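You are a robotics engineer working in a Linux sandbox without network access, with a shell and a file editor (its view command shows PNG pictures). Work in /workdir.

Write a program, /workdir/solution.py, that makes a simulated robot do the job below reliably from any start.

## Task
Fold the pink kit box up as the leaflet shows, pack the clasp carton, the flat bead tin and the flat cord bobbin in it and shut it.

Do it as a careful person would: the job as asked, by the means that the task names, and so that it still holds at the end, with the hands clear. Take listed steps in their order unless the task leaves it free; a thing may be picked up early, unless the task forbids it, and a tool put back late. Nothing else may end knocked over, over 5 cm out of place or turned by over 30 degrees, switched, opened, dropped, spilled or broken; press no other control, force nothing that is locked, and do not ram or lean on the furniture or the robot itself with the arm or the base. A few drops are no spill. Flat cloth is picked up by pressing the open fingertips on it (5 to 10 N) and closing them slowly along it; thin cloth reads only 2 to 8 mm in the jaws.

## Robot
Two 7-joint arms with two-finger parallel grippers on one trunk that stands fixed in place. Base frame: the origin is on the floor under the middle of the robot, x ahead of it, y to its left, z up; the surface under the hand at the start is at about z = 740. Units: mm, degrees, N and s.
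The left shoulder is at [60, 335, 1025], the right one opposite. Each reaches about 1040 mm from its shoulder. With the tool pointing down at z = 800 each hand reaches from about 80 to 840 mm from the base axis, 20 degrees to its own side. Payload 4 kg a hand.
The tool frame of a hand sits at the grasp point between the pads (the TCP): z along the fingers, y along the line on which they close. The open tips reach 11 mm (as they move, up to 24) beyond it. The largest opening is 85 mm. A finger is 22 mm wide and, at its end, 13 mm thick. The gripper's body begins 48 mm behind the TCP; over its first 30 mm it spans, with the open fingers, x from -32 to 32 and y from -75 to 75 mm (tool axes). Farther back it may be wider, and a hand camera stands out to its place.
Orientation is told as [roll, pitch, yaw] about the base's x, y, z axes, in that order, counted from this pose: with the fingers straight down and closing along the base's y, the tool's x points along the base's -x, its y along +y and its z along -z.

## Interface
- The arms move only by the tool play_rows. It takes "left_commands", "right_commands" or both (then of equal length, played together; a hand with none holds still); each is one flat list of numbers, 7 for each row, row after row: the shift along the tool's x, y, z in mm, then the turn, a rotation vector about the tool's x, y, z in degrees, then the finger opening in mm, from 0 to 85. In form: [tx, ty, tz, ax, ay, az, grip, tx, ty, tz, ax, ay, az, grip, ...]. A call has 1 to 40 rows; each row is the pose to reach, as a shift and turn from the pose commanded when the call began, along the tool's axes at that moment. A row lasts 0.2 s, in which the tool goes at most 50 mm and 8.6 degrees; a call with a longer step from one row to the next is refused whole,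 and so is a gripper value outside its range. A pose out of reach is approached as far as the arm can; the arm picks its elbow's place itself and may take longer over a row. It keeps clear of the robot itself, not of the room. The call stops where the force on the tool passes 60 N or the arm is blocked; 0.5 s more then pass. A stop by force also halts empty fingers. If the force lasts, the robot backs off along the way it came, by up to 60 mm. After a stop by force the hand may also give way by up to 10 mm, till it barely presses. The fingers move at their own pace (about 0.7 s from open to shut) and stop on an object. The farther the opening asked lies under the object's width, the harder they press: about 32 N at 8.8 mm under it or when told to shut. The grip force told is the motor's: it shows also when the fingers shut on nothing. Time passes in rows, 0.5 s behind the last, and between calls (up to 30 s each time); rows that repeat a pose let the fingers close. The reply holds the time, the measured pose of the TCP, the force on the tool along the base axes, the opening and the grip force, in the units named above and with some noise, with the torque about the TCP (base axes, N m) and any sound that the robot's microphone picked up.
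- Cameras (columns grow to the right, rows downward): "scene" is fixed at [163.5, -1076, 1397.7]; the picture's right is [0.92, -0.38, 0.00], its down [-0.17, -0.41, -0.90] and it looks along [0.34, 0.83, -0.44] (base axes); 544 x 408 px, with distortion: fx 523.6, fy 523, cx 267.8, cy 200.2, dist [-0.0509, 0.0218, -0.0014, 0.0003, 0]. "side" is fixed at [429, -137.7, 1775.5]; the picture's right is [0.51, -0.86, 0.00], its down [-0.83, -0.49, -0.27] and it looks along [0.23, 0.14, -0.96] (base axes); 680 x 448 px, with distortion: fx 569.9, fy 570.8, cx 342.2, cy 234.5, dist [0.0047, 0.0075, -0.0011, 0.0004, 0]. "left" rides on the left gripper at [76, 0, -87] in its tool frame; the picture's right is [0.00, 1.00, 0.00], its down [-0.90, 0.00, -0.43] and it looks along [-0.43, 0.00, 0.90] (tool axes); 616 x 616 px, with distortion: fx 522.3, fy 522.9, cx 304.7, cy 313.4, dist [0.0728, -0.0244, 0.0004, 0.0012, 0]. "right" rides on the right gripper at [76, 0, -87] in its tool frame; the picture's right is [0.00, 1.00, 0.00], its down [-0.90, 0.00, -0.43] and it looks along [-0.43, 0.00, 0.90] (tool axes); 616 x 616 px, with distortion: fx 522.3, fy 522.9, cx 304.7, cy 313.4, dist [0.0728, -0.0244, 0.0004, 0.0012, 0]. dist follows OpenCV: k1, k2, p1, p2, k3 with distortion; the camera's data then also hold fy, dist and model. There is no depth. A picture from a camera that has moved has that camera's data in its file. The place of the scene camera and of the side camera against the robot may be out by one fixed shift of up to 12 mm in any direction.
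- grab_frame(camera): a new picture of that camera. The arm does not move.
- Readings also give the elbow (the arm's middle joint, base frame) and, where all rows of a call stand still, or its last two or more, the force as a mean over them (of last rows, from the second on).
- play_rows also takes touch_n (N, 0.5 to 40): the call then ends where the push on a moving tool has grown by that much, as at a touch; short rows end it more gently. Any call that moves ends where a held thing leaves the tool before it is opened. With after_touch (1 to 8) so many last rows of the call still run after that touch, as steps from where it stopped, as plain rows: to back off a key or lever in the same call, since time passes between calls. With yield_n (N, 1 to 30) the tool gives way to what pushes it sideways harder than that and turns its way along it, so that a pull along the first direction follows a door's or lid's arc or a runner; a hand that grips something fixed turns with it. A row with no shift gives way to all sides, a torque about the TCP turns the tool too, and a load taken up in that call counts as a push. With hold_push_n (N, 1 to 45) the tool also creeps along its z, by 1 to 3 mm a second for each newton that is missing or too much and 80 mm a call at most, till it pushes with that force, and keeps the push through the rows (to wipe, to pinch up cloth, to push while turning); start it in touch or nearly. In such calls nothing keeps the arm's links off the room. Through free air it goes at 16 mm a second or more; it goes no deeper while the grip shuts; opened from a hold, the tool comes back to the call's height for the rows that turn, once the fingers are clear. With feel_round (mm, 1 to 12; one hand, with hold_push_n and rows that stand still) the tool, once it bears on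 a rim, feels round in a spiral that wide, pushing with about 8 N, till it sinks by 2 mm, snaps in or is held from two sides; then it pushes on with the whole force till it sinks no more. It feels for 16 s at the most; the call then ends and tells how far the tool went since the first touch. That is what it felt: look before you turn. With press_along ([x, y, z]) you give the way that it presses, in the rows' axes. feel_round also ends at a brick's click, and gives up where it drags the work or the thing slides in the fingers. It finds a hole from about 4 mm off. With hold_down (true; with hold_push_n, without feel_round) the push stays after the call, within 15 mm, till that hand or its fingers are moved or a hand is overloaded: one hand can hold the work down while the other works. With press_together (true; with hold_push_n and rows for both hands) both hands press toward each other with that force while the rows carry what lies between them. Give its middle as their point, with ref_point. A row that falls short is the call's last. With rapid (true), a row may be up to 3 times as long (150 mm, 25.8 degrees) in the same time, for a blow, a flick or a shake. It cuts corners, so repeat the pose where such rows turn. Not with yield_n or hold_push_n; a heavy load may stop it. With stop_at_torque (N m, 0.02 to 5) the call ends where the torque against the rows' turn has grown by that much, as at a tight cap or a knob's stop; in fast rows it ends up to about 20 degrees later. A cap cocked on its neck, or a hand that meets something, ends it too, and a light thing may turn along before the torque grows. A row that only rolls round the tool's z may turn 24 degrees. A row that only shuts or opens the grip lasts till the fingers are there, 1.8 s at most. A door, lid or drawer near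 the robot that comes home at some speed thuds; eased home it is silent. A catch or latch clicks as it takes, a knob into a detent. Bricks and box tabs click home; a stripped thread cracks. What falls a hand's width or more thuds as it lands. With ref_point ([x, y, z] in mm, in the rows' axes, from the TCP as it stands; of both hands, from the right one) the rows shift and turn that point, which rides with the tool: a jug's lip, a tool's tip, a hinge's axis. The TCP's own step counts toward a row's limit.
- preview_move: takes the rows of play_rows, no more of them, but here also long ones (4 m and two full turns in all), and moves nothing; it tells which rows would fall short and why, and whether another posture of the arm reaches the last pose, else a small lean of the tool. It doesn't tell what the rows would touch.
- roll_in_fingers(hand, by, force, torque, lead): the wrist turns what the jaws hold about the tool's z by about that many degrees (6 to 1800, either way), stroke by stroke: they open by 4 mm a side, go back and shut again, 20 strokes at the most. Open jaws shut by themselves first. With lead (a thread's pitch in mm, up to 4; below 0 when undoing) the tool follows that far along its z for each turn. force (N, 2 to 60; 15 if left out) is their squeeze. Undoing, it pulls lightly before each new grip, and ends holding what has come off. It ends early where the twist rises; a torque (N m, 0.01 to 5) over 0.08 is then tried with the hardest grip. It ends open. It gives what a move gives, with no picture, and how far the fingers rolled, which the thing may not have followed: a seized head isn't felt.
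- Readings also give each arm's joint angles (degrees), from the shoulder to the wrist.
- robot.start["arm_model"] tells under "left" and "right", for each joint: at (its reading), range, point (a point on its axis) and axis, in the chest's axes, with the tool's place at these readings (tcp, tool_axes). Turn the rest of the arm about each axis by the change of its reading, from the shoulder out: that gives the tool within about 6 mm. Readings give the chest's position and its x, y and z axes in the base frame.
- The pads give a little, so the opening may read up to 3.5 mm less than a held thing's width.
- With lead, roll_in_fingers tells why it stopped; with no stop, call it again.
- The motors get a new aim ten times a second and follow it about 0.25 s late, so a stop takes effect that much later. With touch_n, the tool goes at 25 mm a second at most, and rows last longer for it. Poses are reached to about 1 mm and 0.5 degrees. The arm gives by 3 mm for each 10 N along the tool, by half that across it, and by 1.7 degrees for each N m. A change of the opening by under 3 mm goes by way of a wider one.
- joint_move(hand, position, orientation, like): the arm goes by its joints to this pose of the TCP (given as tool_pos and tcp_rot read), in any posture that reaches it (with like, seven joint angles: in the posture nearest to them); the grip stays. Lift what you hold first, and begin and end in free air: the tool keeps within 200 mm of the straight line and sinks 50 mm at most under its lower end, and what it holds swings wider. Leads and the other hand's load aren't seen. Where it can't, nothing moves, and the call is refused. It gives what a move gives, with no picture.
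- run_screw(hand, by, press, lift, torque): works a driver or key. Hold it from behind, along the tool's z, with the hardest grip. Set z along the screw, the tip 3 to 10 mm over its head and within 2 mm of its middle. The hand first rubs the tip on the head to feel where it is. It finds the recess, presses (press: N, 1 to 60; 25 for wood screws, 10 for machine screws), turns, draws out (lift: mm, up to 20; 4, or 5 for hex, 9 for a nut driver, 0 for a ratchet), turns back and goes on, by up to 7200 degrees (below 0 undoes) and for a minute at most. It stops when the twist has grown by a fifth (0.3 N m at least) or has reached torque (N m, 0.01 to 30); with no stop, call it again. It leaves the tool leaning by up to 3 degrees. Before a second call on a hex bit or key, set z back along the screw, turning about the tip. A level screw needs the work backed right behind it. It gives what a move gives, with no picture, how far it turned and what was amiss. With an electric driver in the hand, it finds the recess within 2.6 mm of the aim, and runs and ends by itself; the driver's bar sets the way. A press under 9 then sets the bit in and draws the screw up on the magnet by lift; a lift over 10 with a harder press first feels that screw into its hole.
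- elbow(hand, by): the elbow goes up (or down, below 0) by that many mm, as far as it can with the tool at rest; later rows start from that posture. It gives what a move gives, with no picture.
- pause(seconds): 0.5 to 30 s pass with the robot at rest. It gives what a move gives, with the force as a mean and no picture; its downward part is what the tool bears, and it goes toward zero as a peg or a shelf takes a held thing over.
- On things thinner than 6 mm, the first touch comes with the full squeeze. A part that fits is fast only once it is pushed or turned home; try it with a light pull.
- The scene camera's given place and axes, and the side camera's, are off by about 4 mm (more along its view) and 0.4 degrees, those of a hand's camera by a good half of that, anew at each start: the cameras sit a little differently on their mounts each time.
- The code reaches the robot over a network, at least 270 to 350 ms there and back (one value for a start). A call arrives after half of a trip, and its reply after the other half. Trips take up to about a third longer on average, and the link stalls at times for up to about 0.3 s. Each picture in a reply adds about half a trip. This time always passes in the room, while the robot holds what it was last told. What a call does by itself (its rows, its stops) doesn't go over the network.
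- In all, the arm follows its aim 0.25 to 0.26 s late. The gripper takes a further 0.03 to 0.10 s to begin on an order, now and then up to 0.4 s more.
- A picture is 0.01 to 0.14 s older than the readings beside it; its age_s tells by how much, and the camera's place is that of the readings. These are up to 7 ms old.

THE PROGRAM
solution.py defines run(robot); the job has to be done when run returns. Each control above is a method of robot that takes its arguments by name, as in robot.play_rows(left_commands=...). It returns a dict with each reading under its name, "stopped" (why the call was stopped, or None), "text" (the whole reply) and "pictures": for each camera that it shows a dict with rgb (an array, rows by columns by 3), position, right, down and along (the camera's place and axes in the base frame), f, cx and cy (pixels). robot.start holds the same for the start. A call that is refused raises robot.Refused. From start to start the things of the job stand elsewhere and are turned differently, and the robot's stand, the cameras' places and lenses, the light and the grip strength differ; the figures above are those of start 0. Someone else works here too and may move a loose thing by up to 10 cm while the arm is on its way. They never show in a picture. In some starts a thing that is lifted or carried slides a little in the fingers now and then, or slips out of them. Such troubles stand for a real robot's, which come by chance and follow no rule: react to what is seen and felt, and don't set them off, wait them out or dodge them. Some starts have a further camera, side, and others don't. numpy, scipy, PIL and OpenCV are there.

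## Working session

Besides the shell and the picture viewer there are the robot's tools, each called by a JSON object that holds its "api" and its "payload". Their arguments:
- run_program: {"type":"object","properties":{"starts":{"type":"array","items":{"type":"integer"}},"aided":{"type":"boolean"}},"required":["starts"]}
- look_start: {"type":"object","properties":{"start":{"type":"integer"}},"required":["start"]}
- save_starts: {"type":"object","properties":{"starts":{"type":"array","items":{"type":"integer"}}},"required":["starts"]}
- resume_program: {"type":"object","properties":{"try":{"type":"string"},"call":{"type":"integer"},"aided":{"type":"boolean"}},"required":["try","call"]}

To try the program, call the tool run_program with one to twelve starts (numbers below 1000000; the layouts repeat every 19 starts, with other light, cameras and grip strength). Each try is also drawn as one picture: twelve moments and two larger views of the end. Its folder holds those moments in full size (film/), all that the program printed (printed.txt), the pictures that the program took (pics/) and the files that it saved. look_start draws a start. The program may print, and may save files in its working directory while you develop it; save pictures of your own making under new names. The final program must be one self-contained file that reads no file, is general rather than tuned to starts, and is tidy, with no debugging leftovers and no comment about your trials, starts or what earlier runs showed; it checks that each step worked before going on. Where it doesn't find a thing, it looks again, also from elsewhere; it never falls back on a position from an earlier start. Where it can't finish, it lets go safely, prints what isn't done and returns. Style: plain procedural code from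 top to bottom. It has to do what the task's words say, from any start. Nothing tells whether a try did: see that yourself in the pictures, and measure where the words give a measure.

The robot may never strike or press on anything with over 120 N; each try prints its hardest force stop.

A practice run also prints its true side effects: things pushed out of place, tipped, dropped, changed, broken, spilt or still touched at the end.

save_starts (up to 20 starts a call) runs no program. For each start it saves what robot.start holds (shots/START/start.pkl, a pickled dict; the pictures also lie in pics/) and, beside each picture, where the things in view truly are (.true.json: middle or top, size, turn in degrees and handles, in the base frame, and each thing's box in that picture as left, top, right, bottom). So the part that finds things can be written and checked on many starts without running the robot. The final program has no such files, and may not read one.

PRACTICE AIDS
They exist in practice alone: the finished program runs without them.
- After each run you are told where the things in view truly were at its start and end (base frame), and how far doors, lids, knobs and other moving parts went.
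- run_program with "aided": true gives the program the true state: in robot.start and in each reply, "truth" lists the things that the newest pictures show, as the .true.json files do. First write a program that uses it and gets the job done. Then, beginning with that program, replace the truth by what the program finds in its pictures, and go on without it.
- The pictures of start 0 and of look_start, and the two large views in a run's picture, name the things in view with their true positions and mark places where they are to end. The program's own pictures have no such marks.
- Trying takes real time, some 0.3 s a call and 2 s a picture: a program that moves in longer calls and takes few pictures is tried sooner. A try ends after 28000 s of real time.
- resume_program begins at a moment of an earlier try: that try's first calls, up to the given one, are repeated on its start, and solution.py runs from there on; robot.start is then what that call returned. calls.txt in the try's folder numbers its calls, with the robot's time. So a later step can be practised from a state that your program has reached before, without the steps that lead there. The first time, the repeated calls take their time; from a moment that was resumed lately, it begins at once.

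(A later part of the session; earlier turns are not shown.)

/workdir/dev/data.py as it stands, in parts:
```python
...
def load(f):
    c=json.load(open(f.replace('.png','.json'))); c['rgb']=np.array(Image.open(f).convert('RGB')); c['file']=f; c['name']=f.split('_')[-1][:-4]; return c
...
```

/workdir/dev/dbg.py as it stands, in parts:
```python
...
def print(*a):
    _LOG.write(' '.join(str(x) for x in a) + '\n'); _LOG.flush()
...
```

```bash
cd /workdir && cat dev/data.py dev/mont.py dev/mock.py dev/e12.py; cat /tmp/t1.py /tmp/t3.py; nproc; free -g
```

```text
import json, glob, os, numpy as np
from PIL import Image
def load(f):
    c=json.load(open(f.replace('.png','.json'))); c['rgb']=np.array(Image.open(f).convert('RGB')); c['file']=f; c['name']=f.split('_')[-1][:-4]; return c
def looks(run):
    files=[f for f in sorted(glob.glob(run+'/pics/*.png'),key=lambda f:int(os.path.basename(f).split('_')[0])) if not os.path.basename(f).startswith('000')]
    L=[json.loads(l) for l in open(run+'/looks.jsonl')]; i=0
    for l in L:
        l['files']=[]
        for s in l['shots']:
            while not files[i].endswith(s.split('_')[1]+'.png'): i+=1
            l['files'].append(files[i]); i+=1
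        l['hand files']=[f for f in l['files'] if f.endswith(('left.png','right.png'))]
    return L
import sys,glob
from PIL import Image, ImageDraw
def mont(files,out,cols=3,size=None):
    ims=[Image.open(f).convert('RGB') for f in files]
    w=size or max(i.width for i in ims)
    ims=[i.resize((w,int(i.height*w/i.width)),Image.LANCZOS) for i in ims]
    h=max(i.height for i in ims); rows=(len(ims)+cols-1)//cols
    W=Image.new('RGB',(w*cols,h*rows))
    for k,(i,f) in enumerate(zip(ims,files)):
        ImageDraw.Draw(i).text((3,3),f.split('/')[-1],fill=(255,255,0))
        W.paste(i,(w*(k%cols),h*(k//cols)))
    W.save(out)
if __name__=='__main__':
    mont(sys.argv[3:],'/workdir/pics/m.png',int(sys.argv[1]),int(sys.argv[2]) or None)
"""dry run: python3 -O dev/mock.py START  (ideal kinematics, checks row limits and wrist reach)"""
import sys, pickle, json, runpy, os, numpy as np
from scipy.spatial.transform import Rotation as Rt
k=sys.argv[1] if len(sys.argv)>1 else '18'
st=pickle.load(open(f'/workdir/shots/{k}/start.pkl','rb'))
import glob
truth=list({t['name']:t for f in glob.glob(f'/workdir/shots/{k}/pics/*.true.json') for t in json.load(open(f))['things']}.values())
D=np.diag([-1.,1,-1])
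class Robot:
    class Refused(Exception): pass
    def __init__(s):
        s.start=dict(st,truth=truth); s.r=dict(s.start,stopped=None,text='',time=0.); s.n=0
        s.p={h:(np.array(st[h+'_tool_pos']),Rt.from_euler('xyz',st[h+'_tcp_rot'],degrees=True).as_matrix()@D) for h in('left','right')}
    def play_rows(s,**kw):
        s.n+=1; far=0
        for h in s.p:
            if h+'_commands' in kw:
                rows=np.array(kw[h+'_commands']).reshape(-1,7); p,R=s.p[h]; last=(p,R)
                if not(0<len(rows)<=40 and rows[:,6].min()>=0 and rows[:,6].max()<=85): raise Exception('rows')
                for r in rows:
                    q=(p+R@r[:3],R@Rt.from_rotvec(r[3:6],degrees=True).as_matrix())
                    if np.linalg.norm(q[0]-last[0])>50 or np.degrees(Rt.from_matrix(q[1]@last[1].T).magnitude())>8.6: raise Exception('step')
                    last=q; far=max(far,np.linalg.norm(q[0]-310*q[1][:,2]-[60,335 if h=='left' else -335,1025]))
                s.p[h]=last; s.r[h+'_tool_pos']=list(last[0]); s.r[h+'_tcp_rot']=list(Rt.from_matrix(last[1]@D).as_euler('xyz',degrees=True)); s.r[h+'_grip_width']=rows[-1,6]
                s.r[h+'_ft_force']=[0,4,30.]; s.r[h+'_gripper_force']=30; s.r['text']='click'; s.r[h+'_grip_width']=rows[-1,6]+10*(rows[-1,6] in (40,46,28))
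        if far>730: print('call',s.n,'wrist',round(far),sys._getframe(2).f_code.co_name,sys._getframe(2).f_lineno)
        s.r['time']+=len(rows)*.2+.85
        return dict(s.r)
    def grab_frame(s,camera): return dict(s.r)
    def elbow(s,**k): return dict(s.r)
    def pause(s,seconds): s.r['time']+=seconds; return dict(s.r)
os.chdir('/tmp'); r=Robot(); src=open('/workdir/solution.py').read().replace('    for attempt in range(tries):','    act(); look(tag, **kw); return\n    for attempt in range(tries):'); g={}; exec(compile(src,'sol','exec'),g); g['run'](r); print('ok',r.n,'calls',round(r.r['time']),'s')


def stage(tag, done, act, tries=3, **kw):
    for attempt in range(tries):
        if done():
            return
        act()
        look(tag, **kw)
    if not done():
        raise Blocked(tag)


def run(robot):
    dbegin(robot, left=85, right=85)
    roll_sides()
    look('roll')
    if not (S['locked', 'left'] and S['locked', 'right']):
        return
    for name in ITEMS:
        hand = 'right' if item_now(name)[0] > 0 else 'left'
        pack(name, hand, name == 'flat cord bobbin')
        look('packed ' + name, cams=(270, 0)); print(*[np.array(item_now(n)) for n in ITEMS])
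    hold_floor('left')
    crease_tuck('right')
    look('tuck', hands=('right',), cams=(180,))
    fold_wing('right')
    leave_floor('left')
    look('wing')
    hold_floor('right')
    fold_wing('left')
    leave_floor('right')
    look('wings')
    hold_rim('right')
    shut_lid('left')
    let_go('right', 60)
    look('shut')
    print(*[np.array(item_now(n)) for n in ITEMS])
exec(open('/workdir/dev/vt.py').read())
for run in sorted(glob.glob('runs/042_*')):
    reset(); L=looks(run); t0=time.time(); sh=shots(L[0],L[1]); T=L[2]['truth']
    fd=free_depth(sh); t1=time.time()
    box=seek_box(sh,{'x':500,'y':0,'yaw':0,**{n:0 for n in CREASES}},264,180); t2=time.time()
    box=fit_box(sh,box,[],(14,7,4)); t3=time.time()
    it=[]
    for n in COLOUR:
        f=spot(n,sh); it.append('None' if f is None else f"{f[:2]-T[n]['centre'][:2]}{(f[2]-T[n]['yaw']+90)%180-90 if n==CARTON else ''} s{S['score']:.2f}")
    t4=time.time()
    cal=[l for l in L if l['tag']=='flat'][-1:]+[l for l in L if l['tag']=='calib']; cal=[cal[0],cal[1],cal[3]]; cs=shots(*cal); tb=truebox(cal[-1])
    b0=fit_box(cs,tb,[],(8,4)); b1=fit_box(cs,b0,[],(8,4,3),True)
    print(run[-2:],fd,err(box,truebox(L[2]))[0],'%.2f'%agreement(sh,box,6).mean(),*it,'|',err(b0,tb)[0],err(b1,tb)[0],'%.2f %.2f'%(agreement(cs,b1,3).mean(),0),S['lens','left'],S['lens','right'])
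print(t1-t0,t2-t1,t3-t2,t4-t3,time.time()-t4)
Image.fromarray(np.hstack([overlay(cs[2],b1),overlay(cs[5],b1)])[:,200:2300]).save('pics/m.png')
exec(open('/workdir/dev/vt.py').read())
run='runs/043_start21'; reset(); S['fast']=set(); L=looks(run); shots(L[0],L[1])
cs=shots(L[9],L[10],L[12]); box=fit_box(cs,fit_box(cs,truebox(L[12]),[],(8,4)),[],(8,4,3),True); print(err(box,truebox(L[12])))
ims=[]
ears=lambda h:[h+' front ear',h+' back ear']
for i,t in ((15,['front','left front ear','right front ear']),(18,['back']),(21,['back']),(30,ears('left')),(39,ears('right')),(42,['right outer wall','right inner wall']),(45,['left outer wall','left inner wall'])):
    sh=shots(L[i]); t0=time.time(); b=judge_box(sh,box,t)
    print(L[i]['tag'],'%.1fs'%(time.time()-t0),len(S['score']),'%.2f'%S['score'].mean(),b and err(b,truebox(L[i-2])))
    box=b or truebox(L[i]); ims.append(overlay(sh[0],box)[150:1232:,200:1100])
Image.fromarray(np.hstack([ims[2],ims[6]])).save('pics/m.png')
2
               total        used        free      shared  buff/cache   available
Mem:               3           0           3           0           0           3
Swap:              0           0           0
```

View /workdir/start0/pics/000_side.png

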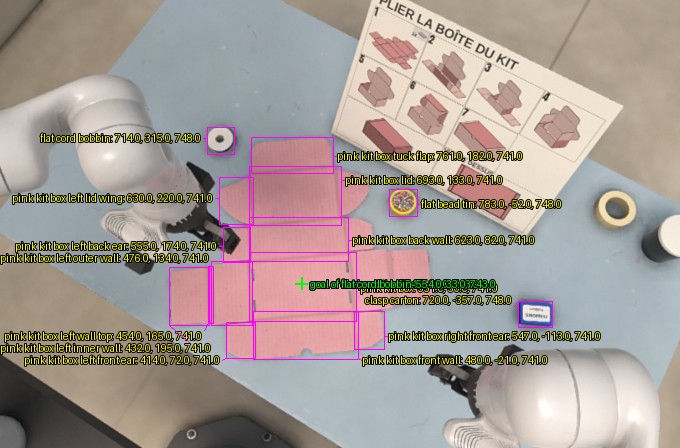

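```bash
cd /workdir && python3 - <<'E'
import json,glob
for k in range(19):
    T={t['name']:t for f in glob.glob(f'shots/{k}/pics/*.true.json') for t in json.load(open(f))['things']}
    print(k,*[f"{n.split()[-1]} {round(t['centre'][0])},{round(t['centre'][1])}"+(f" y{t['yaw']:.0f}" if n=='pink kit box' else '') for n,t in sorted(T.items()) if not n.startswith('pink kit box ')],sep=' | ')
E
python3 dev/mont.py 5 380 $(ls shots/*/pics/*scene.png | sort -V | head -20)
```

```text
0 | carton 720,-357 | tin 783,-52 | bobbin 714,315 | box 551,30 y-54
1 | carton 748,-319 | tin 666,-213 | bobbin 580,248 | box 501,-43 y-77
2 | carton 641,-303 | tin 475,-295 | bobbin 518,296 | box 406,30 y-127
3 | carton 596,-345 | tin 709,-220 | bobbin 576,147 | box 418,-125 y-80
4 | carton 778,-283 | tin 603,-129 | bobbin 658,294 | box 451,54 y-82
5 | carton 715,-235 | tin 611,-175 | bobbin 755,236 | box 481,94 y-92
6 | carton 642,-368 | tin 664,-226 | bobbin 674,368 | box 466,-117 y-72
7 | carton 737,-338 | tin 610,-256 | bobbin 802,137 | box 588,13 y-121
8 | carton 824,-261 | tin 572,-312 | bobbin 659,308 | box 535,-21 y-72
9 | carton 801,-266 | tin 632,-271 | bobbin 802,279 | box 585,52 y-110
10 | carton 636,-222 | tin 599,-291 | bobbin 584,289 | box 467,-32 y-80
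11 | carton 757,-361 | tin 673,-277 | bobbin 698,255 | box 526,-34 y-85
12 | carton 753,-335 | tin 609,-382 | bobbin 644,102 | box 454,-139 y-91
13 | carton 644,-313 | tin 766,-217 | bobbin 590,268 | box 500,36 y-86
14 | carton 546,-122 | tin 685,-89 | bobbin 691,421 | box 469,133 y-99
15 | carton 707,-230 | tin 702,-77 | bobbin 671,327 | box 546,-5 y55
16 | carton 594,-298 | tin 768,-211 | bobbin 697,232 | box 500,-37 y-99
17 | carton 690,-198 | tin 506,-265 | bobbin 565,328 | box 427,39 y-53
18 | carton 706,-337 | tin 619,-238 | bobbin 652,243 | box 464,-50 y-88
```

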